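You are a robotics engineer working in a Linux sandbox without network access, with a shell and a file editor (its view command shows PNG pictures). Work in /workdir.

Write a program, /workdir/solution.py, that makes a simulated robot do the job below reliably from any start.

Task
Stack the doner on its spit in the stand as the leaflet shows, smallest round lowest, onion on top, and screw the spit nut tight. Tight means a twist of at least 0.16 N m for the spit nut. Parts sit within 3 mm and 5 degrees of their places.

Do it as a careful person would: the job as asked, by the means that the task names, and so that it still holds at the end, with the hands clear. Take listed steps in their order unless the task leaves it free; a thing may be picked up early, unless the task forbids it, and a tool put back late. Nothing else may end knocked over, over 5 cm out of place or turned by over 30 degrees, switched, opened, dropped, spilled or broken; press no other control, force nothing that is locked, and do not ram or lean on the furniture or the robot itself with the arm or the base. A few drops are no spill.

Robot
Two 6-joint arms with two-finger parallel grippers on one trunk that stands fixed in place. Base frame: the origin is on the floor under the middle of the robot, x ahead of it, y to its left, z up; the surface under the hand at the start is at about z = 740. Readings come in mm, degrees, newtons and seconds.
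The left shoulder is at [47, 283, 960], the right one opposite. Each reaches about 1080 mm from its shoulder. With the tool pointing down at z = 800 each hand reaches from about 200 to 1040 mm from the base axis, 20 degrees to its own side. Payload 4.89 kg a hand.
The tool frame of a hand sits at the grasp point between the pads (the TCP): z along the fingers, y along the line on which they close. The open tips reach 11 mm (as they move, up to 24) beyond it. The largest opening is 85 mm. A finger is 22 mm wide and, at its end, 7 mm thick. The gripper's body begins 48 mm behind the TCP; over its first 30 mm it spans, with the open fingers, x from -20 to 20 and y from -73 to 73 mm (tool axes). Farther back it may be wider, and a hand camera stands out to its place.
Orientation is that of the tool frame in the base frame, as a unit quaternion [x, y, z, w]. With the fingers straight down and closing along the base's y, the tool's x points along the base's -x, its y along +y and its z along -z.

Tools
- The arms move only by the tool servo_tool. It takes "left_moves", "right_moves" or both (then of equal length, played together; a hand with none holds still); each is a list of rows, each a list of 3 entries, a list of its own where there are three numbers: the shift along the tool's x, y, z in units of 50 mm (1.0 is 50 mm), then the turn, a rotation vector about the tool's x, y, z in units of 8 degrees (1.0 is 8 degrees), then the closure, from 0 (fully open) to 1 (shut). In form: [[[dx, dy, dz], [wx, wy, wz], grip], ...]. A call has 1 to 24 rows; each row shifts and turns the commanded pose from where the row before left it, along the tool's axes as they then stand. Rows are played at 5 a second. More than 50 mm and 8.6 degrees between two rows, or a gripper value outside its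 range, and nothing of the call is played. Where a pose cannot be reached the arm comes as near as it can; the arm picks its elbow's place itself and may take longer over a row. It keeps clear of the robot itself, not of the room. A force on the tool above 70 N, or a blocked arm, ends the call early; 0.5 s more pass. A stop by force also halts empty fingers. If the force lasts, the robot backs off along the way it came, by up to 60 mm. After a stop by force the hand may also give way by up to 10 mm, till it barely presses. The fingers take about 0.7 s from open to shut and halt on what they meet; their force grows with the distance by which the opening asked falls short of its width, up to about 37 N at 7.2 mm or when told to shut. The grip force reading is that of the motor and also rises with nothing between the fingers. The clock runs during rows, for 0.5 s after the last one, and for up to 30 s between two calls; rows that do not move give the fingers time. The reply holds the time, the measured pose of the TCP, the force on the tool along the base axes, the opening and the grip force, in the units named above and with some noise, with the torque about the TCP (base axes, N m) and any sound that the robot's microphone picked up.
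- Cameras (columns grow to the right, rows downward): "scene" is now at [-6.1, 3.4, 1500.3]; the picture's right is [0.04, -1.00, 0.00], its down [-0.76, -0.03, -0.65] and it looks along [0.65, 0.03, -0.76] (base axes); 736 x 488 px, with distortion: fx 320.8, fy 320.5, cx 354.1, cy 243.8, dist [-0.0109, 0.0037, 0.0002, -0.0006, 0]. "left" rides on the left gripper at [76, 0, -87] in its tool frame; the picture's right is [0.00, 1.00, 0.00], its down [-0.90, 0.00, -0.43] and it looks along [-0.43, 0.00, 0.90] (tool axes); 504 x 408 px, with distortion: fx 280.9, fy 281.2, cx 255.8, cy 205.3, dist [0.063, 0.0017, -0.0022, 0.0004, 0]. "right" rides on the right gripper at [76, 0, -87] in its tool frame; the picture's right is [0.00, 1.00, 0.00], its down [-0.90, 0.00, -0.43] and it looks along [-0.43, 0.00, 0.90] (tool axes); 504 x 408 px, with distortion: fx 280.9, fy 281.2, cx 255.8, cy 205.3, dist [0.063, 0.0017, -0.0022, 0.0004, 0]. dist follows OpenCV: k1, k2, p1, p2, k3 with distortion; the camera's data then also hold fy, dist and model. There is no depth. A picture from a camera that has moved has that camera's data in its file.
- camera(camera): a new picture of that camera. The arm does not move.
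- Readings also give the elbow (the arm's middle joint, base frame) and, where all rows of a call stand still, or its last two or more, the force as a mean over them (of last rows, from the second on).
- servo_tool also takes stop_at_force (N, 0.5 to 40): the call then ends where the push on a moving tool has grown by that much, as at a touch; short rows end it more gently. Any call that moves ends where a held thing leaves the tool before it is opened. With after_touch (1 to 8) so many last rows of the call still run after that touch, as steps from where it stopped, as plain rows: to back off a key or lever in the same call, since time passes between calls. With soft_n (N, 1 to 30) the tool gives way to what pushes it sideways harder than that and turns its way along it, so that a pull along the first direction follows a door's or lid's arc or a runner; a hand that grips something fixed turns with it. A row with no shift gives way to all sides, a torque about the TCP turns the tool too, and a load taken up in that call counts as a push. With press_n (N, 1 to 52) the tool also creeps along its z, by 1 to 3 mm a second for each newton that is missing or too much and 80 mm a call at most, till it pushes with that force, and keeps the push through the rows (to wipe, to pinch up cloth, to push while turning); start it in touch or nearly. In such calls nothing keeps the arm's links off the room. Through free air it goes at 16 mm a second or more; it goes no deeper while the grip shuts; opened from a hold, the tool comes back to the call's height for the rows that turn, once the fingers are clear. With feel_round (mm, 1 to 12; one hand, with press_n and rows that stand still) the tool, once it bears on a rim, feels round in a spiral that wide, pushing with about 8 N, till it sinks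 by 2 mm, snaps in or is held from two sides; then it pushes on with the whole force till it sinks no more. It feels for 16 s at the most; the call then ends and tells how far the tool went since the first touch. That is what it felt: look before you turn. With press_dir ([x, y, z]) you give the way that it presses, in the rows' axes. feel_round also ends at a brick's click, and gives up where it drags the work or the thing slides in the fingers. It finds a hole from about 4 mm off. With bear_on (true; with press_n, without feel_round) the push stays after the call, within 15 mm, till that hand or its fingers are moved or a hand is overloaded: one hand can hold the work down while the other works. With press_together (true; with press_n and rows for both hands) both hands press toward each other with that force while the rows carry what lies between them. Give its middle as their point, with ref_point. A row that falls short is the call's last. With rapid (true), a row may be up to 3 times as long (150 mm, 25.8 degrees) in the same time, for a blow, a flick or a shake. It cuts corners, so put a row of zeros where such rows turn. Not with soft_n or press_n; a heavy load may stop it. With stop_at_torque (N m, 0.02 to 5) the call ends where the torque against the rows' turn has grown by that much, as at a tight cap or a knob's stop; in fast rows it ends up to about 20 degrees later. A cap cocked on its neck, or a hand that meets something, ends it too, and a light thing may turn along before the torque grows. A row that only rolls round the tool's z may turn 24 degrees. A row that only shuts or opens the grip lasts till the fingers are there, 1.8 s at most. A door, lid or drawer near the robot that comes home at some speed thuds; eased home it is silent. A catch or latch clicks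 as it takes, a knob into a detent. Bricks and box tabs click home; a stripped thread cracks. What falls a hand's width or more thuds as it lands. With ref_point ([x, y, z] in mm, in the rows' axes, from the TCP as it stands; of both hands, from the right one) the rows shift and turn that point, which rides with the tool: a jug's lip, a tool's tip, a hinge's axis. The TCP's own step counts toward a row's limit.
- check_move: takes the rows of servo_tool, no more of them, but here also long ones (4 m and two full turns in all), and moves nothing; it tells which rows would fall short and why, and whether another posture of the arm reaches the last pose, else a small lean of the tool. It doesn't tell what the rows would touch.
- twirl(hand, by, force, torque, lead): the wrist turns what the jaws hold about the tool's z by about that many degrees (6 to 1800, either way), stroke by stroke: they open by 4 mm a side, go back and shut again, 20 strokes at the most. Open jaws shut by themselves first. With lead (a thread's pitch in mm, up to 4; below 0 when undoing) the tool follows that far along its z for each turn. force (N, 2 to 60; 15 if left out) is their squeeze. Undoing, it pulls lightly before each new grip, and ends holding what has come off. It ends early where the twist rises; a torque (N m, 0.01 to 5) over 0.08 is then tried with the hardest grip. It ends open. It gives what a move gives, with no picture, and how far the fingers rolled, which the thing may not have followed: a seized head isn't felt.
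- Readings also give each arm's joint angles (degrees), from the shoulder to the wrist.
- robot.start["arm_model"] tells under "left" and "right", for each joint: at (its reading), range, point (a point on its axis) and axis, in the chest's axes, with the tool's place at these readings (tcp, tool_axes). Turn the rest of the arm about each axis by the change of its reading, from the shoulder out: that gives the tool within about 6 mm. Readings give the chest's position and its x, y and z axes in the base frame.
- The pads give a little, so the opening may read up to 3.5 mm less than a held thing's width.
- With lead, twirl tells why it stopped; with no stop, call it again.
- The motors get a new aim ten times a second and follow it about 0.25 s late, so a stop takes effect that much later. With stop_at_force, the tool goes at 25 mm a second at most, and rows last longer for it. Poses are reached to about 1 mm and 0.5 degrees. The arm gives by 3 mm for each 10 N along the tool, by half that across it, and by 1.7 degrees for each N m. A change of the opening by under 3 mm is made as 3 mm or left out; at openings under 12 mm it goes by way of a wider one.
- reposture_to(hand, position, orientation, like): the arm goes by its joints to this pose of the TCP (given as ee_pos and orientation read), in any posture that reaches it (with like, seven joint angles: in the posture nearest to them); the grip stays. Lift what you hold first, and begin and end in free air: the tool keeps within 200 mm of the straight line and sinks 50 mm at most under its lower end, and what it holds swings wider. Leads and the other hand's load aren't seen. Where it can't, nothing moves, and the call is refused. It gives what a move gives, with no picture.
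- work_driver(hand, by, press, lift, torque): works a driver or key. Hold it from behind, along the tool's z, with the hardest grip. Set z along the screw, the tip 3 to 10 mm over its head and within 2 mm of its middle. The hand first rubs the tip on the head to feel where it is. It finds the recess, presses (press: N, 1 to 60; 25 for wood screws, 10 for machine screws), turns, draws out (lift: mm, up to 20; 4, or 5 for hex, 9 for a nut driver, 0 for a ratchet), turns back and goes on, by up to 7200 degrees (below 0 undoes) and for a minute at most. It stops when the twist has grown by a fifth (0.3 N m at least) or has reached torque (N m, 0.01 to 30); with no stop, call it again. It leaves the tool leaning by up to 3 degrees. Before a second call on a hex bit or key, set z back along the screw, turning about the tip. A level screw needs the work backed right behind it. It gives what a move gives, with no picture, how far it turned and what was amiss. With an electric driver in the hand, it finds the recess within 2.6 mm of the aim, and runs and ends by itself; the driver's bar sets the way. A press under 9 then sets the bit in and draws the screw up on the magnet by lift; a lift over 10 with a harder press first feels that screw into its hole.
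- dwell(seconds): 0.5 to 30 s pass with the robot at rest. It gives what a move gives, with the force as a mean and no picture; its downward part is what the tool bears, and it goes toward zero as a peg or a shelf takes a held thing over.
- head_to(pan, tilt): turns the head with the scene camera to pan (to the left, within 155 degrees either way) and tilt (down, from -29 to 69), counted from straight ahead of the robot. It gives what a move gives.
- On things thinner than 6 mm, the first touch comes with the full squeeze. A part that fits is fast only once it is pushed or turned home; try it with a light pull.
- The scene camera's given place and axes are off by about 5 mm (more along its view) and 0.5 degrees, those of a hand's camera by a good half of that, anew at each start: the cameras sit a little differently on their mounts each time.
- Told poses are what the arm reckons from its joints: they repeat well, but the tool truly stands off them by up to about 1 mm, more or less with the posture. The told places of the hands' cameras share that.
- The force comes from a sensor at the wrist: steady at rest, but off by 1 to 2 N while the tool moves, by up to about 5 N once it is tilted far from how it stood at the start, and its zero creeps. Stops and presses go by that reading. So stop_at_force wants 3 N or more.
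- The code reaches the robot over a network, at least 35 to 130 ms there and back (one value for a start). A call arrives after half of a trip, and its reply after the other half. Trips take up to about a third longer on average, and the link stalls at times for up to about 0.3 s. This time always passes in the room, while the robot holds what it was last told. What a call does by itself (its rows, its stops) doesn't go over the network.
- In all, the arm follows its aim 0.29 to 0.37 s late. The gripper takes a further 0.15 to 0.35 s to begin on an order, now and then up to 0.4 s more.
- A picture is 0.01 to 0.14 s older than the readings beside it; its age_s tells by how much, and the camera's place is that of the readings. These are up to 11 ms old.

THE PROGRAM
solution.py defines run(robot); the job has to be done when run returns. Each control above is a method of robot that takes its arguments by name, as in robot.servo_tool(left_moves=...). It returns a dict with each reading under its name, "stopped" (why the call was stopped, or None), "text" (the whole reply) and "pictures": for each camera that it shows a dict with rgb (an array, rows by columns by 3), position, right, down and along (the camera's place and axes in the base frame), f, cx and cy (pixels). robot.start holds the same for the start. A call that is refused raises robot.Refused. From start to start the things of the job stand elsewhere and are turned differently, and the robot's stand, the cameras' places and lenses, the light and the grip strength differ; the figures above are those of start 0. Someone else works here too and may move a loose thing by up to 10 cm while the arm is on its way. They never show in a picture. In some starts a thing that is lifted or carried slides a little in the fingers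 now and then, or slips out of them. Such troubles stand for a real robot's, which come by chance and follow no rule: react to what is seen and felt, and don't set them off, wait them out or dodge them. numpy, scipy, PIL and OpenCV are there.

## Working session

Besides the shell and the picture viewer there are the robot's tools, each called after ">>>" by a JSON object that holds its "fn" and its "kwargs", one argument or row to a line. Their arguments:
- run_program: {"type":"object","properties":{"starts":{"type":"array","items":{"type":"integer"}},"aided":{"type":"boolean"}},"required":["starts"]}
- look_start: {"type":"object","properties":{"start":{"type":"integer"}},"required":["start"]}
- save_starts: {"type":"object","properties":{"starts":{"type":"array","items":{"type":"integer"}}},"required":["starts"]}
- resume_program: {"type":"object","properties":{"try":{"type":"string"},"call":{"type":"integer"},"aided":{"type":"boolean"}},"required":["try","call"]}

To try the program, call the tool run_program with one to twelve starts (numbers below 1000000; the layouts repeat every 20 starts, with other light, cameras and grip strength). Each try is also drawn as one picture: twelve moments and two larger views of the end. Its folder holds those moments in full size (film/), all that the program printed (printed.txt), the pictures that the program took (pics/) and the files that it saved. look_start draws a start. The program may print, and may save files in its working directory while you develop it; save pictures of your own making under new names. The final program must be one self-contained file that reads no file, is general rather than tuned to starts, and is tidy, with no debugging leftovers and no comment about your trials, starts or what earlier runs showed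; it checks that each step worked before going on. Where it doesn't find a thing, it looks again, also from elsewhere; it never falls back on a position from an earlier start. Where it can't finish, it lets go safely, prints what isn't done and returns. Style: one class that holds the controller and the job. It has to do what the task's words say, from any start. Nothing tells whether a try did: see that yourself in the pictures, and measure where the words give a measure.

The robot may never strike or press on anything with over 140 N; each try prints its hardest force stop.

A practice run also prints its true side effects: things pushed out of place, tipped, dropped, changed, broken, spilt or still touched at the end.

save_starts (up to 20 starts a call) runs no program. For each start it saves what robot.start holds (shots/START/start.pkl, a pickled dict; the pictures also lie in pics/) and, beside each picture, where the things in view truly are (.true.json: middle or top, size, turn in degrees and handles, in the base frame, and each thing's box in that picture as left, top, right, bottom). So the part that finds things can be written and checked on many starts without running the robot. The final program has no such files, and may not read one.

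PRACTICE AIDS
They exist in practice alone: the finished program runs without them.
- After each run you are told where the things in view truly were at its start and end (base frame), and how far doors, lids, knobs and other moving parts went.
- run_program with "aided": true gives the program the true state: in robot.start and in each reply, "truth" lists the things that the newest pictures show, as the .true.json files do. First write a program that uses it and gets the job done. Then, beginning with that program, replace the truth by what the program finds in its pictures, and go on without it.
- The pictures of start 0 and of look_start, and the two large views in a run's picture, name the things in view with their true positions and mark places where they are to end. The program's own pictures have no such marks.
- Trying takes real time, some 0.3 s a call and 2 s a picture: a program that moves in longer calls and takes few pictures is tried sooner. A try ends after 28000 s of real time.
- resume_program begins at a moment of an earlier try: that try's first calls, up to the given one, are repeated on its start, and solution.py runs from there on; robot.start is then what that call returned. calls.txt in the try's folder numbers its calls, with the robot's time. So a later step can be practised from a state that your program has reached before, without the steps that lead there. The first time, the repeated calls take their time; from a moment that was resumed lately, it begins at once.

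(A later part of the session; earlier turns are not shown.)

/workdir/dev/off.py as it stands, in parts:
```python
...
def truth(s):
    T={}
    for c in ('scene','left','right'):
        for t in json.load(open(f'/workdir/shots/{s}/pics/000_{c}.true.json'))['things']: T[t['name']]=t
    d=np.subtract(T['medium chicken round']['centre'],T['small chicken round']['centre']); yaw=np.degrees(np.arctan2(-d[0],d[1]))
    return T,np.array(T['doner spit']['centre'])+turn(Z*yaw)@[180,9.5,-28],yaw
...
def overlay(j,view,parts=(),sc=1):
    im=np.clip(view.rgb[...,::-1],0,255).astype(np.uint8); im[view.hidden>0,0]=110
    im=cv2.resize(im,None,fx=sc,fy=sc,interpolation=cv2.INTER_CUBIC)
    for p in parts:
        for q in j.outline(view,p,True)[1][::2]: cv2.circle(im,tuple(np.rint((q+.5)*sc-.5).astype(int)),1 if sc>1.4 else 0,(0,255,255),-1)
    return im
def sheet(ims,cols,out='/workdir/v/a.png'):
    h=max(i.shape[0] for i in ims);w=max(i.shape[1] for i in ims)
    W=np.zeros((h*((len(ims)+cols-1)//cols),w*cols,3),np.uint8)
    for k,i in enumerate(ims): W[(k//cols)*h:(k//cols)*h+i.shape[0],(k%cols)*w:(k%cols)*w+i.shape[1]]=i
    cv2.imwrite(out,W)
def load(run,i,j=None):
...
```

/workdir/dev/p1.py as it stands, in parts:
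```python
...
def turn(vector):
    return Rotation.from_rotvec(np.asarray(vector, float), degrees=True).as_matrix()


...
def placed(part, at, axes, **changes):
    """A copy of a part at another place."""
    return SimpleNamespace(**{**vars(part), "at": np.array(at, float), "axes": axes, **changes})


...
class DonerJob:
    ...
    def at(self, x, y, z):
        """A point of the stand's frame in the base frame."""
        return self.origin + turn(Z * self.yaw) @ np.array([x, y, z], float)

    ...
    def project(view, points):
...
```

>>> {"fn": "run_program", "kwargs": {
  "starts": [20,22,24,26,27,28,29,30,31,34,37,38],
  "aided": true
}}

```text
start 20: the program ran to its end; ended at 407 s after 248 calls; force stops 0; side effects: none; picture: runs/013_start20/film.png
truly, at the start (base frame, mm): doner spit middle [517.0, -25.0, 768.0], turned 86.0 degrees; spit plate middle [681.0, 157.0, 795.0], turned -4.0 degrees; small lamb round middle [689.0, 281.0, 789.0], turned -4.0 degrees; small chicken round middle [644.0, -350.0, 795.0], turned -4.0 degrees; medium lamb round middle [653.0, -226.0, 801.0], turned -4.0 degrees; medium chicken round middle [694.0, 342.0, 807.0], turned -4.0 degrees; large lamb round middle [685.0, 219.0, 813.0], turned -4.0 degrees; large chicken round middle [648.0, -288.0, 819.0], turned -4.0 degrees; cored onion half middle [494.0, -298.0, 753.0], turned 0.0 degrees; spit nut middle [683.0, -137.0, 754.0], turned -92.0 degrees; leaflet middle [909.0, -159.0, 873.0], turned -82.0 degrees
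truly, at the end (base frame, mm): doner spit middle [697.0, -29.0, 865.0], turned -4.0 degrees; spit plate middle [697.0, -29.0, 806.0], turned -66.0 degrees; small lamb round middle [697.0, -29.0, 819.0], turned -119.0 degrees; small chicken round middle [698.0, -29.0, 841.0], turned -38.0 degrees; medium lamb round middle [697.0, -30.0, 863.0], turned -30.0 degrees; medium chicken round middle [697.0, -28.0, 885.0], turned -77.0 degrees; large lamb round middle [691.0, 276.0, 787.0], turned -82.0 degrees; large chicken round middle [648.0, -288.0, 819.0], turned -4.0 degrees; cored onion half middle [494.0, -298.0, 753.0], turned 0.0 degrees; spit nut middle [683.0, -137.0, 754.0], turned -92.0 degrees
                                                                                                                                                                                                                                                                                                                                                                                                                                                                                                                                                                                                                                                                                                                                                                                                                                                                                                                                                                                                                                                                                                                                                                                                                                                                                                                                                                                                                                                                                                                                                                                                                                                                                                                                                    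                                                                                                                                                                                                                                                                                                                                                                                                                                                                                                                                                                                                                                                                                                                                                                                                                                              |

start 22: the program ran to its end; ended at 537 s after 346 calls; force stops 0; side effects: dn nut is still touched; picture: runs/013_start22/film.png
truly, at the start (base frame, mm): doner spit middle [522.0, -100.0, 768.0], turned 96.0 degrees; spit plate middle [652.0, 107.0, 795.0], turned 6.0 degrees; small lamb round middle [639.0, 230.0, 789.0], turned 6.0 degrees; small chicken round middle [704.0, -398.0, 795.0], turned 6.0 degrees; medium lamb round middle [691.0, -275.0, 801.0], turned 6.0 degrees; medium chicken round middle [633.0, 292.0, 807.0], turned 6.0 degrees; large lamb round middle [645.0, 169.0, 813.0], turned 6.0 degrees; large chicken round middle [698.0, -337.0, 819.0], turned 6.0 degrees; cored onion half middle [691.0, -472.0, 753.0], turned 89.0 degrees; spit nut middle [563.0, -318.0, 754.0], turned 164.0 degrees
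truly, at the end (base frame, mm): doner spit middle [701.0, -73.0, 865.0], turned 6.0 degrees; spit plate middle [701.0, -73.0, 806.0], turned -102.0 degrees; small lamb round middle [700.0, -72.0, 819.0], turned -106.0 degrees; small chicken round middle [700.0, -73.0, 841.0], turned -28.0 degrees; medium lamb round middle [700.0, -72.0, 863.0], turned -27.0 degrees; medium chicken round middle [700.0, -72.0, 885.0], turned -68.0 degrees; large lamb round middle [700.0, -73.0, 907.0], turned -59.0 degrees; large chicken round middle [700.0, -73.0, 929.0], turned 3.0 degrees; cored onion half middle [702.0, -73.0, 953.0], turned -159.0 degrees; spit nut middle [569.0, -470.0, 1051.0], turned 91.0 degrees
                                                                                                                                                                                                                                                                                                                                                                                                                                                                                                                                                                                                                                                                                                                                                                                                                                                                                                                                                                                                                                                                                                                                                                                                                                                                                                                                                                                                                                                                                                                                                                                                                                                                                                                                                    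                                                                                                                                                                                                                                                                                                                                                                                                                                                                                                                                                                                                                                                                                                                                                                                                                                              |

start 24: the program ran to its end; ended at 616 s after 363 calls; force stops 0; side effects: none; picture: runs/013_start24/film.png
truly, at the start (base frame, mm): doner spit middle [510.0, -27.0, 768.0], turned 84.0 degrees; spit plate middle [680.0, 149.0, 795.0], turned -6.0 degrees; small lamb round middle [694.0, 272.0, 789.0], turned -6.0 degrees; small chicken round middle [625.0, -356.0, 795.0], turned -6.0 degrees; medium lamb round middle [639.0, -233.0, 801.0], turned -6.0 degrees; medium chicken round middle [700.0, 334.0, 807.0], turned -6.0 degrees; large lamb round middle [687.0, 210.0, 813.0], turned -6.0 degrees; large chicken round middle [632.0, -295.0, 819.0], turned -6.0 degrees; cored onion half middle [613.0, -165.0, 753.0], turned -159.0 degrees; spit nut middle [495.0, -260.0, 754.0], turned 120.0 degrees
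truly, at the end (base frame, mm): doner spit middle [690.0, -37.0, 865.0], turned -10.0 degrees; spit plate middle [690.0, -37.0, 806.0], turned -74.0 degrees; small lamb round middle [691.0, -37.0, 819.0], turned -79.0 degrees; small chicken round middle [690.0, -38.0, 841.0], turned -35.0 degrees; medium lamb round middle [689.0, -38.0, 863.0], turned -38.0 degrees; medium chicken round middle [689.0, -37.0, 885.0], turned -140.0 degrees; large lamb round middle [690.0, -37.0, 907.0], turned -75.0 degrees; large chicken round middle [689.0, -37.0, 929.0], turned -14.0 degrees; cored onion half middle [691.0, -38.0, 953.0], turned -133.0 degrees; spit nut middle [690.0, -37.0, 982.0], turned -117.0 degrees
                                                                                                                                                                                                                                                                                                                                                                                                                                                                                                                                                                                                                                                                                                                                                                                                                                                                                                                                                                                                                                                                                                                                                                                                                                                                                                                                                                                                                                                                                                                                                                                                                                                                                                                                                 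                                                                                                                                                                                                                                                                                                                                                                                                                                                                                                                                                                                                                                                                                                                                                                                                                                                 |

start 26: the program ran to its end; ended at 587 s after 354 calls; force stops 0; side effects: none; picture: runs/013_start26/film.png
truly, at the start (base frame, mm): doner spit middle [511.0, -68.0, 768.0], turned 83.0 degrees; spit plate middle [682.0, 107.0, 795.0], turned -7.0 degrees; small lamb round middle [696.0, 230.0, 789.0], turned -7.0 degrees; small chicken round middle [624.0, -398.0, 795.0], turned -7.0 degrees; medium lamb round middle [638.0, -275.0, 801.0], turned -7.0 degrees; medium chicken round middle [703.0, 292.0, 807.0], turned -7.0 degrees; large lamb round middle [689.0, 168.0, 813.0], turned -7.0 degrees; large chicken round middle [631.0, -336.0, 819.0], turned -7.0 degrees; cored onion half middle [761.0, -216.0, 753.0], turned 137.0 degrees; spit nut middle [512.0, -388.0, 754.0], turned -134.0 degrees
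truly, at the end (base frame, mm): doner spit middle [691.0, -79.0, 865.0], turned -11.0 degrees; spit plate middle [690.0, -80.0, 806.0], turned -98.0 degrees; small lamb round middle [692.0, -79.0, 819.0], turned -121.0 degrees; small chicken round middle [691.0, -80.0, 841.0], turned -38.0 degrees; medium lamb round middle [690.0, -81.0, 863.0], turned -37.0 degrees; medium chicken round middle [690.0, -79.0, 885.0], turned -83.0 degrees; large lamb round middle [689.0, -79.0, 907.0], turned -72.0 degrees; large chicken round middle [690.0, -79.0, 929.0], turned -14.0 degrees; cored onion half middle [691.0, -80.0, 953.0], turned -122.0 degrees; spit nut middle [691.0, -79.0, 982.0], turned -18.0 degrees
                                                                                                                                                                                                                                                                                                                                                                                                                                                                                                                                                                                                                                                                                                                                                                                                                                                                                                                                                                                                                                                                                                                                                                                                                                                                                                                                                                                                                                                                                                                                                                                                                                                                                                                                                  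                                                                                                                                                                                                                                                                                                                                                                                                                                                                                                                                                                                                                                                                                                                                                                                                                                                |

start 27: the program ran to its end; ended at 626 s after 359 calls; force stops 0; side effects: none; picture: runs/013_start27/film.png
truly, at the start (base frame, mm): doner spit middle [583.0, 55.0, 768.0], turned 93.0 degrees; spit plate middle [723.0, 255.0, 795.0], turned 3.0 degrees; small lamb round middle [717.0, 379.0, 789.0], turned 3.0 degrees; small chicken round middle [749.0, -252.0, 795.0], turned 3.0 degrees; medium lamb round middle [743.0, -128.0, 801.0], turned 3.0 degrees; medium chicken round middle [714.0, 441.0, 807.0], turned 3.0 degrees; large lamb round middle [720.0, 317.0, 813.0], turned 3.0 degrees; large chicken round middle [746.0, -190.0, 819.0], turned 3.0 degrees; cored onion half middle [548.0, -116.0, 753.0], turned -168.0 degrees; spit nut middle [764.0, -321.0, 754.0], turned -87.0 degrees
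truly, at the end (base frame, mm): spit plate middle [762.0, 73.0, 806.0], turned -111.0 degrees; small lamb round middle [761.0, 73.0, 819.0], turned -117.0 degrees; small chicken round middle [761.0, 72.0, 841.0], turned -84.0 degrees; medium lamb round middle [763.0, 73.0, 863.0], turned -43.0 degrees; medium chicken round middle [763.0, 72.0, 885.0], turned -87.0 degrees; large lamb round middle [761.0, 73.0, 907.0], turned -62.0 degrees; large chicken round middle [762.0, 73.0, 929.0], turned -5.0 degrees; cored onion half middle [762.0, 72.0, 953.0], turned -111.0 degrees; spit nut middle [762.0, 73.0, 982.0], turned -31.0 degrees
                                                                                                                                                                                                                                                                                                                                                                                                                                                                                                                                                                                                                                                                                                                                                                                                                                                                                                                                                                                                                                                                                                                                                                                                                                                                                                                                                                                                                                                                                                                                                                                                                                                                                                                                                                                                                          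                                                                                                                                                                                                                                                                                                                                                                                                                                                                                                                                                                                                                                                                                                                                                                        |

start 28: the program ran to its end; ended at 610 s after 352 calls; force stops 0; side effects: none; picture: runs/013_start28/film.png
truly, at the start (base frame, mm): doner spit middle [458.0, -23.0, 768.0], turned 91.0 degrees; spit plate middle [605.0, 171.0, 795.0], turned 1.0 degrees; small lamb round middle [604.0, 295.0, 789.0], turned 1.0 degrees; small chicken round middle [611.0, -337.0, 795.0], turned 1.0 degrees; medium lamb round middle [610.0, -213.0, 801.0], turned 1.0 degrees; medium chicken round middle [603.0, 357.0, 807.0], turned 1.0 degrees; large lamb round middle [605.0, 233.0, 813.0], turned 1.0 degrees; large chicken round middle [611.0, -275.0, 819.0], turned 1.0 degrees; cored onion half middle [780.0, -37.0, 753.0], turned -129.0 degrees; spit nut middle [452.0, -186.0, 754.0], turned -93.0 degrees
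truly, at the end (base frame, mm): spit plate middle [637.0, -13.0, 806.0], turned -109.0 degrees; small lamb round middle [637.0, -14.0, 819.0], turned -119.0 degrees; small chicken round middle [637.0, -12.0, 841.0], turned -79.0 degrees; medium lamb round middle [636.0, -13.0, 863.0], turned -38.0 degrees; medium chicken round middle [639.0, -13.0, 885.0], turned -81.0 degrees; large lamb round middle [637.0, -13.0, 907.0], turned -67.0 degrees; large chicken round middle [637.0, -14.0, 929.0], turned -6.0 degrees; cored onion half middle [638.0, -14.0, 953.0], turned 32.0 degrees; spit nut middle [637.0, -12.0, 982.0], turned 30.0 degrees
                                                                                                                                                                                                                                                                                                                                                                                                                                                                                                                                                                                                                                                                                                                                                                                                                                                                                                                                                                                                                                                                                                                                                                                                                                                                                                                                                                                                                                                                                                                                                                                                                                                                                                                                                                                                                    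                                                                                                                                                                                                                                                                                                                                                                                                                                                                                                                                                                                                                                                                                                                                                                              |

start 29: the program ran to its end; ended at 661 s after 391 calls; force stops 0; side effects: none; picture: runs/013_start29/film.png
truly, at the start (base frame, mm): doner spit middle [575.0, 63.0, 768.0], turned 95.0 degrees; spit plate middle [709.0, 267.0, 795.0], turned 5.0 degrees; small lamb round middle [699.0, 391.0, 789.0], turned 5.0 degrees; small chicken round middle [750.0, -239.0, 795.0], turned 5.0 degrees; medium lamb round middle [740.0, -116.0, 801.0], turned 5.0 degrees; medium chicken round middle [694.0, 452.0, 807.0], turned 5.0 degrees; large lamb round middle [704.0, 329.0, 813.0], turned 5.0 degrees; large chicken round middle [745.0, -177.0, 819.0], turned 5.0 degrees; cored onion half middle [678.0, -39.0, 753.0], turned 21.0 degrees; spit nut middle [647.0, -281.0, 754.0], turned 159.0 degrees
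truly, at the end (base frame, mm): doner spit middle [754.0, 86.0, 865.0], turned 1.0 degrees; spit plate middle [754.0, 86.0, 806.0], turned -63.0 degrees; small lamb round middle [755.0, 86.0, 819.0], turned -101.0 degrees; small chicken round middle [754.0, 85.0, 841.0], turned -77.0 degrees; medium lamb round middle [753.0, 85.0, 863.0], turned -26.0 degrees; medium chicken round middle [754.0, 86.0, 885.0], turned -97.0 degrees; large lamb round middle [752.0, 86.0, 907.0], turned -60.0 degrees; large chicken round middle [754.0, 86.0, 929.0], turned -5.0 degrees; cored onion half middle [753.0, 86.0, 953.0], turned -142.0 degrees; spit nut middle [754.0, 86.0, 982.0], turned -140.0 degrees
                                                                                                                                                                                                                                                                                                                                                                                                                                                                                                                                                                                                                                                                                                                                                                                                                                                                                                                                                                                                                                                                                                                                                                                                                                                                                                                                                                                                                                                                                                                                                                                                                                                                                                                                                              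                                                                                                                                                                                                                                                                                                                                                                                                                                                                                                                                                                                                                                                                                                                                                                                                                                    |

start 30: the program ran to its end; ended at 413 s after 254 calls; force stops 0; side effects: none; picture: runs/013_start30/film.png
truly, at the start (base frame, mm): doner spit middle [495.0, -183.0, 768.0], turned 87.0 degrees; spit plate middle [655.0, 2.0, 795.0], turned -3.0 degrees; small lamb round middle [662.0, 126.0, 789.0], turned -3.0 degrees; small chicken round middle [627.0, -505.0, 795.0], turned -3.0 degrees; medium lamb round middle [634.0, -382.0, 801.0], turned -3.0 degrees; medium chicken round middle [666.0, 187.0, 807.0], turned -3.0 degrees; large lamb round middle [659.0, 64.0, 813.0], turned -3.0 degrees; large chicken round middle [631.0, -444.0, 819.0], turned -3.0 degrees; cored onion half middle [462.0, -593.0, 753.0], turned -139.0 degrees; spit nut middle [785.0, -526.0, 754.0], turned 105.0 degrees; leaflet middle [859.0, -57.0, 873.0], turned -90.0 degrees
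truly, at the end (base frame, mm): doner spit middle [675.0, -184.0, 865.0], turned -3.0 degrees; spit plate middle [675.0, -185.0, 806.0], turned -66.0 degrees; small lamb round middle [675.0, -185.0, 819.0], turned -107.0 degrees; small chicken round middle [677.0, -184.0, 841.0], turned -27.0 degrees; medium lamb round middle [676.0, -183.0, 863.0], turned -24.0 degrees; medium chicken round middle [676.0, -183.0, 885.0], turned -73.0 degrees; large lamb round middle [674.0, -183.0, 907.0], turned -65.0 degrees; large chicken round middle [674.0, -184.0, 929.0], turned -6.0 degrees; cored onion half middle [675.0, -184.0, 953.0], turned -8.0 degrees; spit nut middle [785.0, -526.0, 754.0], turned 105.0 degrees
                                                                                                                                                                                                                                                                                                                                                                                                                                                                                                                                                                                                                                                                                                                                                                                                                                                                                                                                                                                                                                                                                                                                                                                                                                                                                                                                                                                                                                                                                                                                                                                                                                                                                                                                            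                                                                                                                                                                                                                                                                                                                                                                                                                                                                                                                                                                                                                                                                                                                                                                                                                                                      |

start 31: the program ran to its end; ended at 505 s after 317 calls; force stops 0; side effects: dn nut is still touched; picture: runs/013_start31/film.png
truly, at the start (base frame, mm): doner spit middle [455.0, 52.0, 768.0], turned 92.0 degrees; spit plate middle [598.0, 249.0, 795.0], turned 2.0 degrees; small lamb round middle [594.0, 373.0, 789.0], turned 2.0 degrees; small chicken round middle [615.0, -258.0, 795.0], turned 2.0 degrees; medium lamb round middle [611.0, -134.0, 801.0], turned 2.0 degrees; medium chicken round middle [592.0, 435.0, 807.0], turned 2.0 degrees; large lamb round middle [596.0, 311.0, 813.0], turned 2.0 degrees; large chicken round middle [613.0, -196.0, 819.0], turned 2.0 degrees; cored onion half middle [603.0, -42.0, 753.0], turned -22.0 degrees; spit nut middle [639.0, -314.0, 754.0], turned -29.0 degrees
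truly, at the end (base frame, mm): doner spit middle [634.0, 66.0, 865.0], turned 2.0 degrees; spit plate middle [634.0, 66.0, 806.0], turned -92.0 degrees; small lamb round middle [634.0, 65.0, 819.0], turned -100.0 degrees; small chicken round middle [634.0, 65.0, 841.0], turned -23.0 degrees; medium lamb round middle [634.0, 65.0, 863.0], turned -25.0 degrees; medium chicken round middle [634.0, 66.0, 885.0], turned -70.0 degrees; large lamb round middle [633.0, 66.0, 907.0], turned -61.0 degrees; large chicken round middle [634.0, 66.0, 929.0], turned -2.0 degrees; cored onion half middle [635.0, 66.0, 953.0], turned 8.0 degrees; spit nut middle [476.0, -319.0, 1043.0], turned -116.0 degrees
                                                                                                                                                                                                                                                                                                                                                                                                                                                                                                                                                                                                                                                                                                                                                                                                                                                                                                                                                                                                                                                                                                                                                                                                                                                                                                                                                                                                                                                                                                                                                                                                                                                                                                                                                              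                                                                                                                                                                                                                                                                                                                                                                                                                                                                                                                                                                                                                                                                                                                                                                                                                                    |

start 34: the program ran to its end; ended at 604 s after 379 calls; force stops 0; side effects: none; picture: runs/013_start34/film.png
truly, at the start (base frame, mm): doner spit middle [584.0, -205.0, 768.0], turned 85.0 degrees; spit plate middle [749.0, -24.0, 795.0], turned -5.0 degrees; small lamb round middle [758.0, 99.0, 789.0], turned -5.0 degrees; small chicken round middle [708.0, -531.0, 795.0], turned -5.0 degrees; medium lamb round middle [718.0, -407.0, 801.0], turned -5.0 degrees; medium chicken round middle [763.0, 161.0, 807.0], turned -5.0 degrees; large lamb round middle [753.0, 37.0, 813.0], turned -5.0 degrees; large chicken round middle [713.0, -469.0, 819.0], turned -5.0 degrees; cored onion half middle [731.0, -337.0, 753.0], turned 103.0 degrees; spit nut middle [870.0, -282.0, 754.0], turned 167.0 degrees
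truly, at the end (base frame, mm): spit plate middle [764.0, -210.0, 806.0], turned -102.0 degrees; small lamb round middle [763.0, -210.0, 819.0], turned -113.0 degrees; small chicken round middle [763.0, -211.0, 841.0], turned -33.0 degrees; medium lamb round middle [763.0, -211.0, 863.0], turned -34.0 degrees; medium chicken round middle [763.0, -210.0, 885.0], turned -96.0 degrees; large lamb round middle [763.0, -210.0, 907.0], turned -70.0 degrees; large chicken round middle [763.0, -210.0, 929.0], turned -12.0 degrees; cored onion half middle [765.0, -211.0, 953.0], turned 126.0 degrees; spit nut middle [764.0, -210.0, 982.0], turned -180.0 degrees
                                                                                                                                                                                                                                                                                                                                                                                                                                                                                                                                                                                                                                                                                                                                                                                                                                                                                                                                                                                                                                                                                                                                                                                                                                                                                                                                                                                                                                                                                                                                                                                                                                                                                                                                                                                                       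                                                                                                                                                                                                                                                                                                                                                                                                                                                                                                                                                                                                                                                                                                                                                                                           |

start 37: the program ran to its end; ended at 622 s after 362 calls; force stops 0; side effects: none; picture: runs/013_start37/film.png
truly, at the start (base frame, mm): doner spit middle [641.0, -67.0, 768.0], turned 95.0 degrees; spit plate middle [773.0, 138.0, 795.0], turned 5.0 degrees; small lamb round middle [762.0, 262.0, 789.0], turned 5.0 degrees; small chicken round middle [818.0, -368.0, 795.0], turned 5.0 degrees; medium lamb round middle [807.0, -244.0, 801.0], turned 5.0 degrees; medium chicken round middle [757.0, 324.0, 807.0], turned 5.0 degrees; large lamb round middle [768.0, 200.0, 813.0], turned 5.0 degrees; large chicken round middle [813.0, -306.0, 819.0], turned 5.0 degrees; cored onion half middle [731.0, -157.0, 753.0], turned -135.0 degrees; spit nut middle [623.0, -369.0, 754.0], turned 155.0 degrees
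truly, at the end (base frame, mm): doner spit middle [820.0, -42.0, 865.0], turned 1.0 degrees; spit plate middle [820.0, -43.0, 806.0], turned -109.0 degrees; small lamb round middle [819.0, -42.0, 819.0], turned -117.0 degrees; small chicken round middle [819.0, -43.0, 841.0], turned -77.0 degrees; medium lamb round middle [821.0, -42.0, 863.0], turned -32.0 degrees; medium chicken round middle [821.0, -43.0, 885.0], turned -77.0 degrees; large lamb round middle [819.0, -42.0, 907.0], turned -61.0 degrees; large chicken round middle [819.0, -42.0, 929.0], turned -2.0 degrees; cored onion half middle [819.0, -43.0, 953.0], turned -154.0 degrees; spit nut middle [820.0, -42.0, 982.0], turned -148.0 degrees
                                                                                                                                                                                                                                                                                                                                                                                                                                                                                                                                                                                                                                                                                                                                                                                                                                                                                                                                                                                                                                                                                                                                                                                                                                                                                                                                                                                                                                                                                                                                                                                                                                                                                                                                                   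                                                                                                                                                                                                                                                                                                                                                                                                                                                                                                                                                                                                                                                                                                                                                                                                                                               |

start 38: the program ran to its end; ended at 620 s after 367 calls; force stops 0; side effects: none; picture: runs/013_start38/film.png
truly, at the start (base frame, mm): doner spit middle [516.0, 19.0, 768.0], turned 93.0 degrees; spit plate middle [656.0, 219.0, 795.0], turned 3.0 degrees; small lamb round middle [650.0, 343.0, 789.0], turned 3.0 degrees; small chicken round middle [682.0, -288.0, 795.0], turned 3.0 degrees; medium lamb round middle [675.0, -164.0, 801.0], turned 3.0 degrees; medium chicken round middle [646.0, 405.0, 807.0], turned 3.0 degrees; large lamb round middle [653.0, 281.0, 813.0], turned 3.0 degrees; large chicken round middle [679.0, -226.0, 819.0], turned 3.0 degrees; cored onion half middle [576.0, -404.0, 753.0], turned 99.0 degrees; spit nut middle [657.0, -82.0, 754.0], turned 107.0 degrees
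truly, at the end (base frame, mm): doner spit middle [695.0, 37.0, 865.0], turned -1.0 degrees; spit plate middle [695.0, 36.0, 806.0], turned -77.0 degrees; small lamb round middle [694.0, 37.0, 819.0], turned -84.0 degrees; small chicken round middle [695.0, 38.0, 841.0], turned -3.0 degrees; medium lamb round middle [695.0, 38.0, 863.0], turned -5.0 degrees; medium chicken round middle [695.0, 38.0, 885.0], turned -80.0 degrees; large lamb round middle [697.0, 37.0, 907.0], turned -62.0 degrees; large chicken round middle [695.0, 37.0, 929.0], turned -5.0 degrees; cored onion half middle [695.0, 36.0, 953.0], turned -136.0 degrees; spit nut middle [695.0, 37.0, 982.0], turned 124.0 degrees
                                                                                                                                                                                                                                                                                                                                                                                                                                                                                                                                                                                                                                                                                                                                                                                                                                                                                                                                                                                                                                                                                                                                                                                                                                                                                                                                                                                                                                                                                                                                                                                                                                                                                                                                                                 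                                                                                                                                                                                                                                                                                                                                                                                                                                                                                                                                                                                                                                                                                                                                                                                                                                 |
```

```bash
cd /workdir; cat > dev/sum.sh <<'E'
#!/bin/bash
for d in /workdir/runs/$1_start*; do echo "== ${d##*/}"; grep -a "stopping\|MOVE FAILED\|trying again\|SOUND\|Error\|left the tool\|DROP" $d/printed.txt | cut -c1-${2:-170} | head -${3:-8};  grep -a " twist [-0-9]" $d/printed.txt | tail -1; done
E
chmod +x dev/sum.sh; dev/sum.sh 013; for s in 22 31; do grep -av "^ *$" runs/013_start$s/printed.txt | cut -c1-190 | awk '/===== nut/{f=1} f' | head -24; done
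```

```text
== 013_start20
[ 318.2   467]    left install_disc [646.5, 221.4, 1039.4] F [2.7, -3.7, -0.4] T [0.37, 0.2, 0.36] w 12.4 0.1 stopped in row 7 (left hand): the held thing left the tool; 
[ 318.2   467] SOUND xes: [[1.0, 0.0, 0.0], [0.0, 1.0, 0.0], [0.0, 0.0, 1.0]] head pan, tilt: [-3.2, 47.4] heard: thud stopped in row 7 (left hand): the held thing left t
the large lamb round slipped out of the fingers; trying again
the left hand did not get hold of the large lamb round; trying again
the left hand did not get hold of the large lamb round; trying again
the left hand did not get hold of the large lamb round; trying again
the left hand did not get hold of the large lamb round; trying again
stopping: the large lamb round could not be put in its place
== 013_start22
the right hand did not get hold of the onion; trying again
[ 460.4   766]    right shift [562.1, -317.7, 809.4] F [0.6, -0.1, 0.2] T [0.02, 0.08, 0.01] w 0.0 20.2 stopped in row 3 (right hand): the held thing left the tool; the c
the nut slipped out of the fingers; trying again
stopping: the nut does not go into its place
== 013_start24
[ 286.8   406]    left install_disc [653.0, 338.3, 987.6] F [-0.8, 1.0, -0.7] T [-0.06, -0.17, -0.12] w 11.7 0.1 stopped in row 5 (left hand): the held thing left the too
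the medium chicken round slipped out of the fingers; trying again
[ 605.4  1386]    twist 0.27 [-0.5, 0.4, -0.5] -103.5
== 013_start26
[ 576.7  1404]    twist 0.35 [0.2, -0.1, -0.4] -98.1
== 013_start27
[ 614.8  1604]    twist 0.5 [-2.9, -1.1, -0.3] -90.6
== 013_start28
[ 599.3  1486]    twist 0.28 [0.5, 2.9, -0.5] -103.7
== 013_start29
[ 286.6   396]    left install_disc [647.6, 447.8, 956.6] F [-1.1, 0.4, -1.2] T [0.08, -0.26, 0.02] w 14.5 0.0 stopped in row 4 (left hand): the held thing left the tool;
the medium chicken round slipped out of the fingers; trying again
[ 423.6   684]    right shift [681.6, -80.9, 987.0] F [0.4, -0.2, -0.7] T [0.05, 0.06, 0.0] w 47.5 0.0 stopped in row 8 (right hand): the held thing left the tool; the co
[ 423.6   684] SOUND xes: [[1.0, 0.0, 0.0], [0.0, 1.0, 0.0], [0.0, 0.0, 1.0]] head pan, tilt: [8.7, 45.8] heard: thud stopped in row 8 (right hand): the held thing left t
the onion slipped out of the fingers; trying again
[ 649.7  1475]    twist 0.32 [-0.8, -0.3, 0.9] -99.6
== 013_start30
stopping: the right hand cannot reach with the nut
== 013_start31
stopping: the nut does not go into its place
== 013_start34
[ 269.9   391]    left install_disc [717.5, 162.2, 1040.7] F [-1.1, -2.8, -1.1] T [0.15, -0.31, 0.28] w 13.3 0.0 stopped in row 7 (left hand): the held thing left the too
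[ 269.9   391] SOUND .0, 0.0, -0.0001], [0.0, 1.0, 0.0], [0.0001, 0.0, 1.0]] head pan, tilt: [-10.8, 44.1] heard: thud stopped in row 7 (left hand): the held thing left t
the medium chicken round slipped out of the fingers; trying again
[ 288.3   412]    left install_disc [720.0, 162.6, 927.1] F [-1.0, -2.6, -0.7] T [0.14, -0.26, 0.24] w 14.8 0.0 stopped in row 3 (left hand): the held thing left the tool
the medium chicken round slipped out of the fingers; trying again
[ 593.5  1450]    twist 0.3 [-0.9, 0.3, 0.7] -98.0
== 013_start37
[ 611.0  1569]    twist 0.29 [-1.4, -2.0, 0.6] -91.2
== 013_start38
the right hand did not get hold of the onion; trying again
[ 609.1  1461]    twist 0.28 [0.5, 0.0, -0.7] -101.7
[ 444.7   746] ===== nut [ 561.17 -312.33  753.7 ] 0.73
[ 448.3   750]  fit pick_loose nut [69] 1.00 [ 562.31 -317.96  753.7 ] by [-0.16 -0.51  0.  ] axis [0. 0. 1.] err [-0.69  0.04 -0.3 ] tilt 0
[ 451.6   754]  fit pick_loose nut [70] 0.95 [ 562.12 -318.07  753.7 ] by [ 1.11 -0.72  0.  ] axis [0. 0. 1.] err [-0.88 -0.07 -0.3 ] tilt 0
[ 455.6   759]    right take [562.0, -317.8, 769.2] F [0.2, 0.0, 0.3] T [0.0, 0.02, 0.02] w 58.0 0.0 
[ 460.4   766]    right shift [562.1, -317.7, 809.4] F [0.6, -0.1, 0.2] T [0.02, 0.08, 0.01] w 0.0 20.2 stopped in row 3 (right hand): the held thing left the tool; the commanded pose is now
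the nut slipped out of the fingers; trying again
[ 463.0   769]    right shift [561.4, -317.7, 849.2] F [-0.3, 0.2, 0.4] T [-0.03, -0.05, 0.0] w 0.0 24.5 
[ 465.5   772]    right park [572.6, -469.1, 1059.8] F [0.1, 0.0, 0.4] T [0.0, 0.03, 0.01] w 0.0 24.2 
[ 465.5   772] ===== nut [ 562.12 -318.07  753.7 ] 0.9
[ 467.4   774]    right approach [562.1, -318.0, 1039.9] F [0.1, -0.2, 0.4] T [0.02, 0.01, 0.01] w 0.0 24.8 
[ 469.2   777]  fit pick_loose nut [71] 0.67 [ 561.22 -300.27  753.7 ] by [ 0.32 -1.43  0.  ] axis [0. 0. 1.] err [ 1.22  0.73 -6.3 ] tilt 53
[ 472.5   781]  fit pick_loose nut [72] 0.54 [ 562.42 -298.29  753.7 ] by [ 1.23 -1.27  0.  ] axis [0. 0. 1.] err [ 2.42  2.71 -6.3 ] tilt 53
[ 476.5   784]    right take [562.5, -298.2, 769.3] F [0.1, 0.2, 1.3] T [-0.03, 0.0, 0.01] w 58.3 0.1 
[ 481.1   790]    right shift [562.4, -298.2, 808.9] F [-0.1, 0.3, -0.3] T [-0.03, -0.02, -0.01] w 45.3 42.0 
[ 483.4   793]    right shift [562.7, -298.0, 1039.4] F [-0.2, 0.3, 0.2] T [-0.04, -0.04, 0.0] w 45.3 42.4 
[ 487.2   798]    right set_on_top [700.3, -71.5, 1044.9] F [0.0, 0.0, -0.1] T [0.0, -0.03, 0.02] w 44.3 39.8 
[ 491.3   803]    right lower [700.5, -71.8, 1032.5] F [0.2, 0.0, 0.4] T [0.0, 0.02, 0.02] w 44.3 39.8 
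[ 491.3   804]  fit measure_grasp nut [73, 74] 0.60 [ 702.77  -74.5  1019.6 ] by [-0.34  1.   -0.07] axis [-0.26  0.29  0.92] err [-0.23 -0.5  -2.4 ] tilt 53
[ 491.3   804]  grasp nut [ 0.12 -0.   15.8 ] -> [ 3.61 -0.32 12.87] turn [ 1.08 23.1  -5.14]
[ 493.3   806]    right lower [701.7, -73.2, 1014.5] F [-0.6, 0.6, 1.0] T [-0.11, -0.14, 0.01] w 44.3 39.1 
[ 494.6   812]    right shift [701.5, -72.9, 1010.2] F [-1.2, 1.3, 1.5] T [-0.11, -0.13, 0.0] w 44.3 40.1 stopped in row 1 (right hand): the force on the tool changed by as much as was asked
[ 496.7   820]    right lower [702.3, -74.2, 1031.0] F [-0.8, 0.9, 0.0] T [-0.1, -0.11, -0.01] w 44.3 39.2 
[ 496.7   821]  fit measure_grasp nut [75, 76] 0.77 [ 702.04  -73.87 1020.98] by [-0.6   1.12  1.06] axis [-0.23  0.12  0.96] err [0.04 0.13 0.98] tilt 30
[ 496.7   821]  grasp nut [ 3.61 -0.32 12.87] -> [ 3.54 -0.46  9.38] turn [ 2.65 14.54 -8.55]
[ 427.6   717] ===== nut [ 636.93 -311.35  753.7 ] 0.62
[ 433.2   723]  fit pick_loose nut [67] 0.89 [ 638.41 -314.78  753.7 ] by [-0.41  0.5   0.  ] axis [0. 0. 1.] err [-0.59 -0.78 -0.3 ] tilt 0
[ 437.5   729]  fit pick_loose nut [68] 0.61 [ 639.56 -316.57  753.7 ] by [-0.18 -2.41  0.  ] axis [0. 0. 1.] err [ 0.56 -2.57 -0.3 ] tilt 0
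[ 441.8   735]    right take [640.3, -322.4, 767.8] F [-0.1, 0.7, 0.3] T [-0.15, -0.03, 0.02] w 57.6 0.0 
[ 446.2   742]    right shift [640.9, -342.1, 802.1] F [-1.3, 0.7, -0.2] T [-0.14, -0.16, -0.08] w 42.0 36.7 
[ 449.0   747]    right shift [643.8, -479.7, 1039.7] F [-0.7, 0.3, -0.4] T [-0.08, -0.09, -0.06] w 42.0 36.9 
[ 453.3   756]    right set_on_top [639.3, 61.0, 1044.1] F [0.4, 0.4, -0.1] T [-0.1, -0.01, 0.06] w 42.0 36.5 
[ 457.5   761]    right lower [639.5, 60.9, 1032.0] F [-0.2, 0.4, -0.4] T [-0.08, -0.04, 0.03] w 42.0 36.3 
[ 457.5   762]  fit measure_grasp nut [69, 70] 0.82 [ 637.79   64.33 1018.21] by [ 0.29  0.14 -0.12] axis [-0.01 -0.02  1.  ] err [ 2.79 -3.67  0.21] tilt 0
[ 457.5   762]  grasp nut [ 1.95  0.   15.27] -> [ 3.53 -0.32 13.86] turn [-0.78 -1.21 -3.35]
[ 459.1   765]    right lower [638.0, 62.4, 1015.3] F [0.5, 0.7, -0.9] T [-0.09, 0.05, 0.08] w 42.0 36.5 
[ 460.4   771]    right shift [637.9, 62.4, 1009.7] F [0.2, 0.6, 1.0] T [-0.11, 0.0, 0.07] w 42.0 36.8 stopped in row 1 (right hand): the force on the tool changed by as much as was asked; t
[ 462.5   778]    right lower [636.9, 62.4, 1031.4] F [-0.2, 1.4, -1.0] T [-0.17, -0.04, 0.06] w 42.0 36.6 
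[ 462.5   780]  fit measure_grasp nut [71, 72] 0.82 [ 635.31   65.41 1017.72] by [ 0.2  -0.1   0.17] axis [-0.01 -0.    1.  ] err [ 2.31 -3.59  0.72] tilt 2
[ 462.5   780]  grasp nut [ 3.53 -0.32 13.86] -> [ 3.62 -0.43 13.62] turn [-0.81  0.25 -2.05]
[ 464.1   782]    right lower [637.0, 62.4, 1015.0] F [0.7, 0.5, -0.9] T [-0.06, 0.09, 0.09] w 42.0 36.6 
[ 465.4   789]    right shift [637.3, 62.7, 1009.7] F [0.4, 0.6, 1.0] T [-0.09, 0.04, 0.07] w 42.0 37.1 stopped in row 1 (right hand): the force on the tool changed by as much as was asked; 
[ 467.6   797]    right lower [636.1, 62.5, 1031.3] F [0.7, 0.4, -1.5] T [-0.02, 0.1, 0.07] w 42.0 36.9 
[ 467.6   799]  fit measure_grasp nut [73, 74] 0.82 [ 634.15   65.83 1017.66] by [-0.24  0.35  0.03] axis [ 0.01 -0.01  1.  ] err [ 2.15 -3.17  0.66] tilt 2
[ 467.6   799]  grasp nut [ 3.62 -0.43 13.62] -> [ 3.23 -0.41 13.8 ] turn [-1.26 -0.52 -1.94]
[ 469.1   802]    right lower [638.3, 61.9, 1015.7] F [-0.5, 0.7, -0.9] T [-0.09, -0.07, 0.03] w 42.0 36.7 
[ 470.5   809]    right shift [638.0, 62.0, 1009.8] F [-0.7, 0.9, 1.9] T [-0.18, -0.15, 0.0] w 42.0 37.1 stopped in row 1 (right hand): the force on the tool changed by as much as was asked;
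[ 472.6   817]    right lower [637.0, 61.9, 1031.2] F [-0.8, 0.7, -0.7] T [-0.09, -0.12, -0.01] w 42.0 36.6 
[ 472.6   818]  fit measure_grasp nut [75, 76] 0.84 [ 635.37   65.01 1017.41] by [ 0.18 -0.12 -0.1 ] axis [-0.01  0.01  1.  ] err [ 2.37 -2.99  0.41] tilt 2
```

```bash
cd /workdir; for s in 22 38; do grep -av "^ *$" runs/013_start$s/printed.txt | cut -c1-190 | awk '/===== onion/{f=1} f' | head -11; done; grep -av "^ *$" runs/013_start30/printed.txt | cut -c1-190 | awk '/===== nut/{f=1} f' | head; python3 -c "
import cv2,glob,numpy as np
a=[cv2.imread('/workdir/runs/013_start31/'+f) for f in ('f068_pick_loose.jpg','f072_measure_grasp.jpg')]
print([i.shape for i in a])
cv2.imwrite('/workdir/v/a.png',np.hstack([a[0][200:700,250:750],a[1][200:700,250:750],a[1][200:700,1258:1758]]))
"
```

```text
[ 371.0   632] ===== onion [ 688.69 -459.14  753.  ] 0.67
[ 383.1   645]  fit pick_loose onion [61] 0.88 [ 690.84 -470.64  753.  ] by [-0.54  0.52  0.  ] axis [0. 0. 1.] err [-0.16  1.36  0.  ] tilt 0
[ 386.9   651]  fit pick_loose onion [62] 0.98 [ 690.72 -471.52  753.  ] by [-0.72  0.03  0.  ] axis [0. 0. 1.] err [-0.28  0.48  0.  ] tilt 0
[ 391.1   656]    right take [690.2, -471.7, 761.5] F [0.2, 0.2, 0.4] T [-0.04, 0.03, 0.01] w 70.4 0.0 
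the right hand did not get hold of the onion; trying again
[ 402.6   665] ===== onion [ 690.72 -471.52  753.  ] 0.79
[ 407.0   670]  fit pick_loose onion [63] 1.00 [ 628.04 -504.17  753.  ] by [0.4  0.07 0.  ] axis [0. 0. 1.] err [ 0.04 -0.17  0.  ] tilt 0
[ 411.9   677]  fit pick_loose onion [64] 1.00 [ 627.86 -503.8   753.  ] by [-0.39 -0.29  0.  ] axis [0. 0. 1.] err [-0.14  0.2   0.  ] tilt 0
[ 416.1   680]    right take [627.7, -503.5, 762.5] F [-0.4, 0.4, 0.5] T [-0.08, -0.06, 0.02] w 70.4 0.1 
[ 420.6   687]    right shift [627.4, -503.4, 801.9] F [-0.2, 0.3, 0.2] T [-0.06, -0.03, 0.01] w 51.1 11.8 
[ 422.9   691]    right shift [627.5, -502.8, 1039.9] F [0.0, 0.1, -0.5] T [-0.01, 0.0, -0.02] w 51.1 12.1 
[ 373.2   665] ===== onion [ 571.99 -410.71  753.  ] 0.79
[ 384.1   674]  fit pick_loose onion [61] 1.00 [ 575.84 -404.71  753.  ] by [0.78 0.43 0.  ] axis [0. 0. 1.] err [-0.16 -0.71  0.  ] tilt 0
[ 387.3   677]  fit pick_loose onion [62] 1.00 [ 575.8  -404.54  753.  ] by [-0.19  0.27  0.  ] axis [0. 0. 1.] err [-0.2  -0.54  0.  ] tilt 0
[ 391.4   682]    right take [576.1, -405.1, 761.9] F [-0.1, 0.0, 0.0] T [-0.01, 0.01, 0.03] w 70.8 0.2 
the right hand did not get hold of the onion; trying again
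[ 401.3   692] ===== onion [ 575.8  -404.54  753.  ] 0.79
[ 403.8   695]  fit pick_loose onion [63] 0.93 [ 599.58 -499.07  753.  ] by [0.67 0.42 0.  ] axis [0. 0. 1.] err [ 0.58 -0.07  0.  ] tilt 0
[ 407.5   700]  fit pick_loose onion [64] 1.00 [ 599.19 -498.88  753.  ] by [0.17 0.49 0.  ] axis [0. 0. 1.] err [0.19 0.12 0.  ] tilt 0
[ 411.6   705]    right take [599.9, -499.3, 762.2] F [-0.2, 0.1, -0.2] T [0.0, 0.0, -0.01] w 70.8 0.0 
[ 416.1   712]    right shift [599.5, -499.1, 802.0] F [0.6, 0.3, -1.3] T [-0.06, 0.13, -0.03] w 52.0 9.8 
[ 418.4   715]    right shift [599.0, -499.0, 1039.6] F [0.1, 0.5, -1.1] T [-0.05, 0.03, -0.03] w 52.0 10.2 
[ 411.1   690] ===== nut [738.59 371.65 753.7 ] 0.65
stopping: the right hand cannot reach with the nut
not done: nut
[ 413.3   692] end
                                                                                                                                                                                              
[(816, 1008, 3), (816, 2016, 3)]
```

View /workdir/v/a.png

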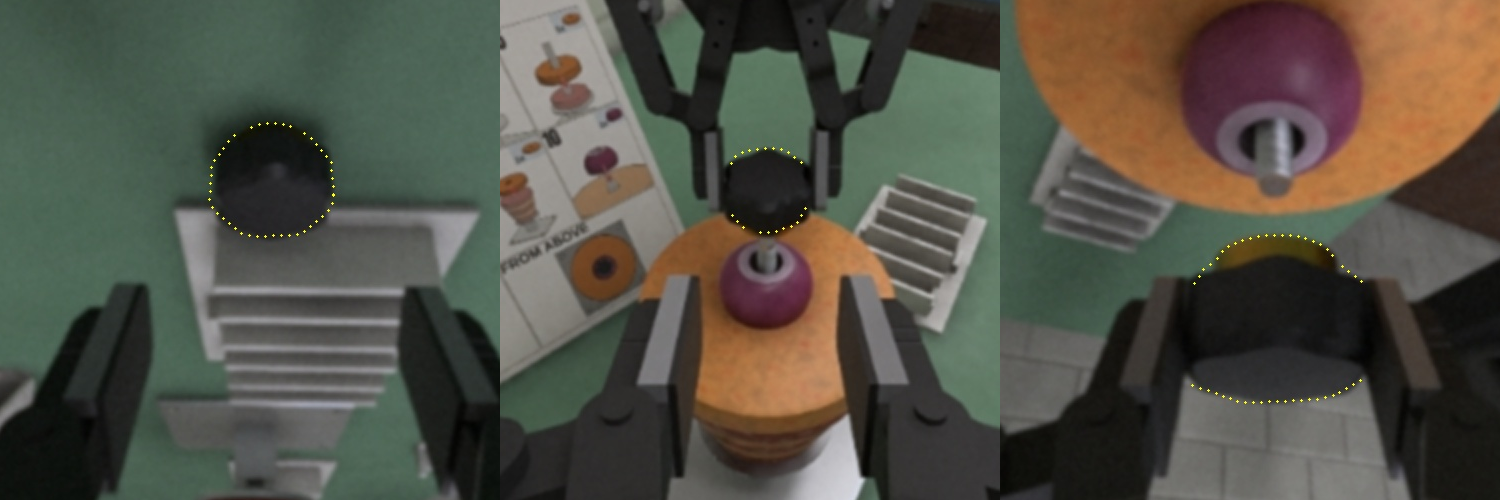

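```bash
cd /workdir/dev; grep -a "mount\|measure_grasp\|sits_on" ../runs/013_start31/printed.txt | cut -c1-200 | head -22; cat > t12.py <<'E'
from off import *
ims=[]
j,v1=load('013_start31',71); j,v2=load('013_start31',72,j)
t=v2.truth['spit nut']; print(t, v2.truth.get('doner spit'), j.origin)
p=placed(j.nut,t['centre'],turn(Z*t['turn'])if 'turn' in t else np.eye(3))
sp=placed(j.spit,j.at(0,0,125),turn(Z*j.yaw),sunk=225)
for v in (v1,v2):
    im=overlay(j,v,[p,sp],4); q=(j.project(v,p.at)*4).astype(int); ims.append(im[q[1]-350:q[1]+250,q[0]-300:q[0]+300])
sheet(ims,2)
E
python3 t12.py
```

```text
[  32.4    33] mount left 7 [635.81  65.64   1.67] [-1.5  -1.92  1.54 -0.16 -0.02  0.26]
[  58.1    61] mount right 7 [634.73  65.38   1.66] [-3.39 -2.34 -2.21 -0.34  0.15 -0.33]
[  88.2   100]  fit measure_grasp spit [20, 21] 0.96 [635.87  65.52 926.3 ] by [ 0.14 -0.66 -0.21] axis [-0.  0.  1.] err [ 0.87 -1.48 -1.7 ] tilt 0
[  96.1   110]  fit sits_on_stack spit [22, 23] 0.95 [635.24  65.56 863.2 ] by [-0.03  0.04 -1.8 ] axis [-0. -0.  1.] err [ 1.24 -1.44 -1.8 ] tilt 0
[ 134.3   151]  fit measure_grasp plate [27, 28] 0.97 [ 635.23   67.44 1005.86] by [ 0.46  0.15 -0.04] axis [0.01 0.   1.  ] err [0.23 0.44 0.86] tilt 1
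[ 149.5   179]  fit sits_on_stack plate [29, 30] 0.83 [633.71  66.11 806.6 ] by [-1.56  0.6   0.6 ] axis [-0.   -0.01  1.  ] err [0.71 0.11 0.6 ] tilt 0
[ 173.1   216]  fit measure_grasp small lamb round [32, 33] 0.92 [ 634.96   66.42 1015.84] by [ 0.36  0.11 -0.26] axis [-0.    0.01  1.  ] err [ 0.96 -0.58 -0.16] tilt 0
[ 188.3   246]  fit sits_on_stack small lamb round [34, 35] 0.94 [634.26  66.29 818.17] by [-1.01  0.77 -0.83] axis [-0.    0.01  1.  ] err [ 0.26 -0.71 -0.83] tilt 0
[ 215.9   284]  fit measure_grasp small chicken round [37, 38] 0.96 [ 637.66   64.68 1014.1 ] by [-0.26 -0.44 -0.19] axis [-0.02 -0.01  1.  ] err [ 1.66 -0.32 -0.9 ] tilt 1
[ 230.5   312]  fit sits_on_stack small chicken round [39, 40] 0.94 [634.66  64.7  840.26] by [-0.61 -0.82 -0.74] axis [-0.01 -0.    1.  ] err [ 1.66 -0.3  -0.74] tilt 0
[ 255.2   347]  fit measure_grasp medium lamb round [42, 43] 0.93 [ 635.88   64.03 1014.54] by [-1.34  0.27  0.14] axis [-0.01 -0.    1.  ] err [ 0.88 -0.97 -1.46] tilt 1
[ 268.7   389]  fit sits_on_stack medium lamb round [44, 45] 0.94 [634.88  65.75 862.08] by [-0.39  0.24 -0.92] axis [-0.01 -0.    1.  ] err [ 1.88 -0.25 -0.92] tilt 0
[ 295.6   423]  fit measure_grasp medium chicken round [47, 48] 0.95 [ 633.6    64.99 1014.37] by [-0.32  0.33 -0.29] axis [0. 0. 1.] err [ 0.6  -2.01  0.37] tilt 1
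[ 308.0   460]  fit sits_on_stack medium chicken round [49, 50] 0.95 [633.74  65.79 884.96] by [-1.52  0.28 -0.04] axis [ 0.   -0.02  1.  ] err [ 0.74 -0.21 -0.04] tilt 0
[ 331.4   501]  fit measure_grasp large lamb round [52, 53] 0.91 [ 636.31   64.61 1014.33] by [-0.51  0.81 -0.39] axis [-0. -0.  1.] err [ 1.31 -1.39  0.33] tilt 0
[ 343.1   557]  fit sits_on_stack large lamb round [54, 55] 0.96 [633.76  65.92 906.16] by [-1.51  0.41 -0.84] axis [-0.01 -0.    1.  ] err [ 0.76 -1.08 -0.84] tilt 0
[ 370.0   595]  fit measure_grasp large chicken round [57, 58] 0.93 [ 637.73   64.42 1014.26] by [-0.91  0.72 -0.04] axis [-0.01 -0.    1.  ] err [ 1.73 -0.58 -0.74] tilt 0
[ 380.7   647]  fit sits_on_stack large chicken round [59, 60] 0.98 [634.84  65.22 928.65] by [-0.43 -0.29 -0.35] axis [-0.01  0.    1.  ] err [ 0.84 -0.78 -0.35] tilt 0
[ 413.3   689]  fit measure_grasp onion [63, 64] 0.96 [ 635.36   65.7  1016.38] by [ 0.1   0.34 -0.51] axis [0. 0. 1.] err [ 0.36 -0.3  -0.62] tilt 0
[ 420.7   712]  fit sits_on_stack onion [65, 66] 0.87 [636.46  64.63 953.42] by [ 1.19 -0.88  0.42] axis [ 0. -0.  1.] err [ 1.46 -1.37  0.42] tilt 0
[ 457.5   762]  fit measure_grasp nut [69, 70] 0.82 [ 637.79   64.33 1018.21] by [ 0.29  0.14 -0.12] axis [-0.01 -0.02  1.  ] err [ 2.79 -3.67  0.21] tilt 0
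[ 462.5   780]  fit measure_grasp nut [71, 72] 0.82 [ 635.31   65.41 1017.72] by [ 0.2  -0.1   0.17] axis [-0.01 -0.    1.  ] err [ 2.31 -3.59  0.72] tilt 2
{'name': 'spit nut', 'centre': [633.0, 69.0, 1017.0], 'size': [42.0, 42.0, 28.0], 'yaw': 1.0, 'tilt': 2, 'foot_top_z': [1003.0, 1031.0]} {'name': 'doner spit', 'centre': [634.0, 66.0, 865.0], 'size': [36.0, 36.0, 234.0], 'yaw': 2.0, 'tilt': 0, 'foot_top_z': [748.0, 982.0]} [635.27  65.51 740.  ]
```

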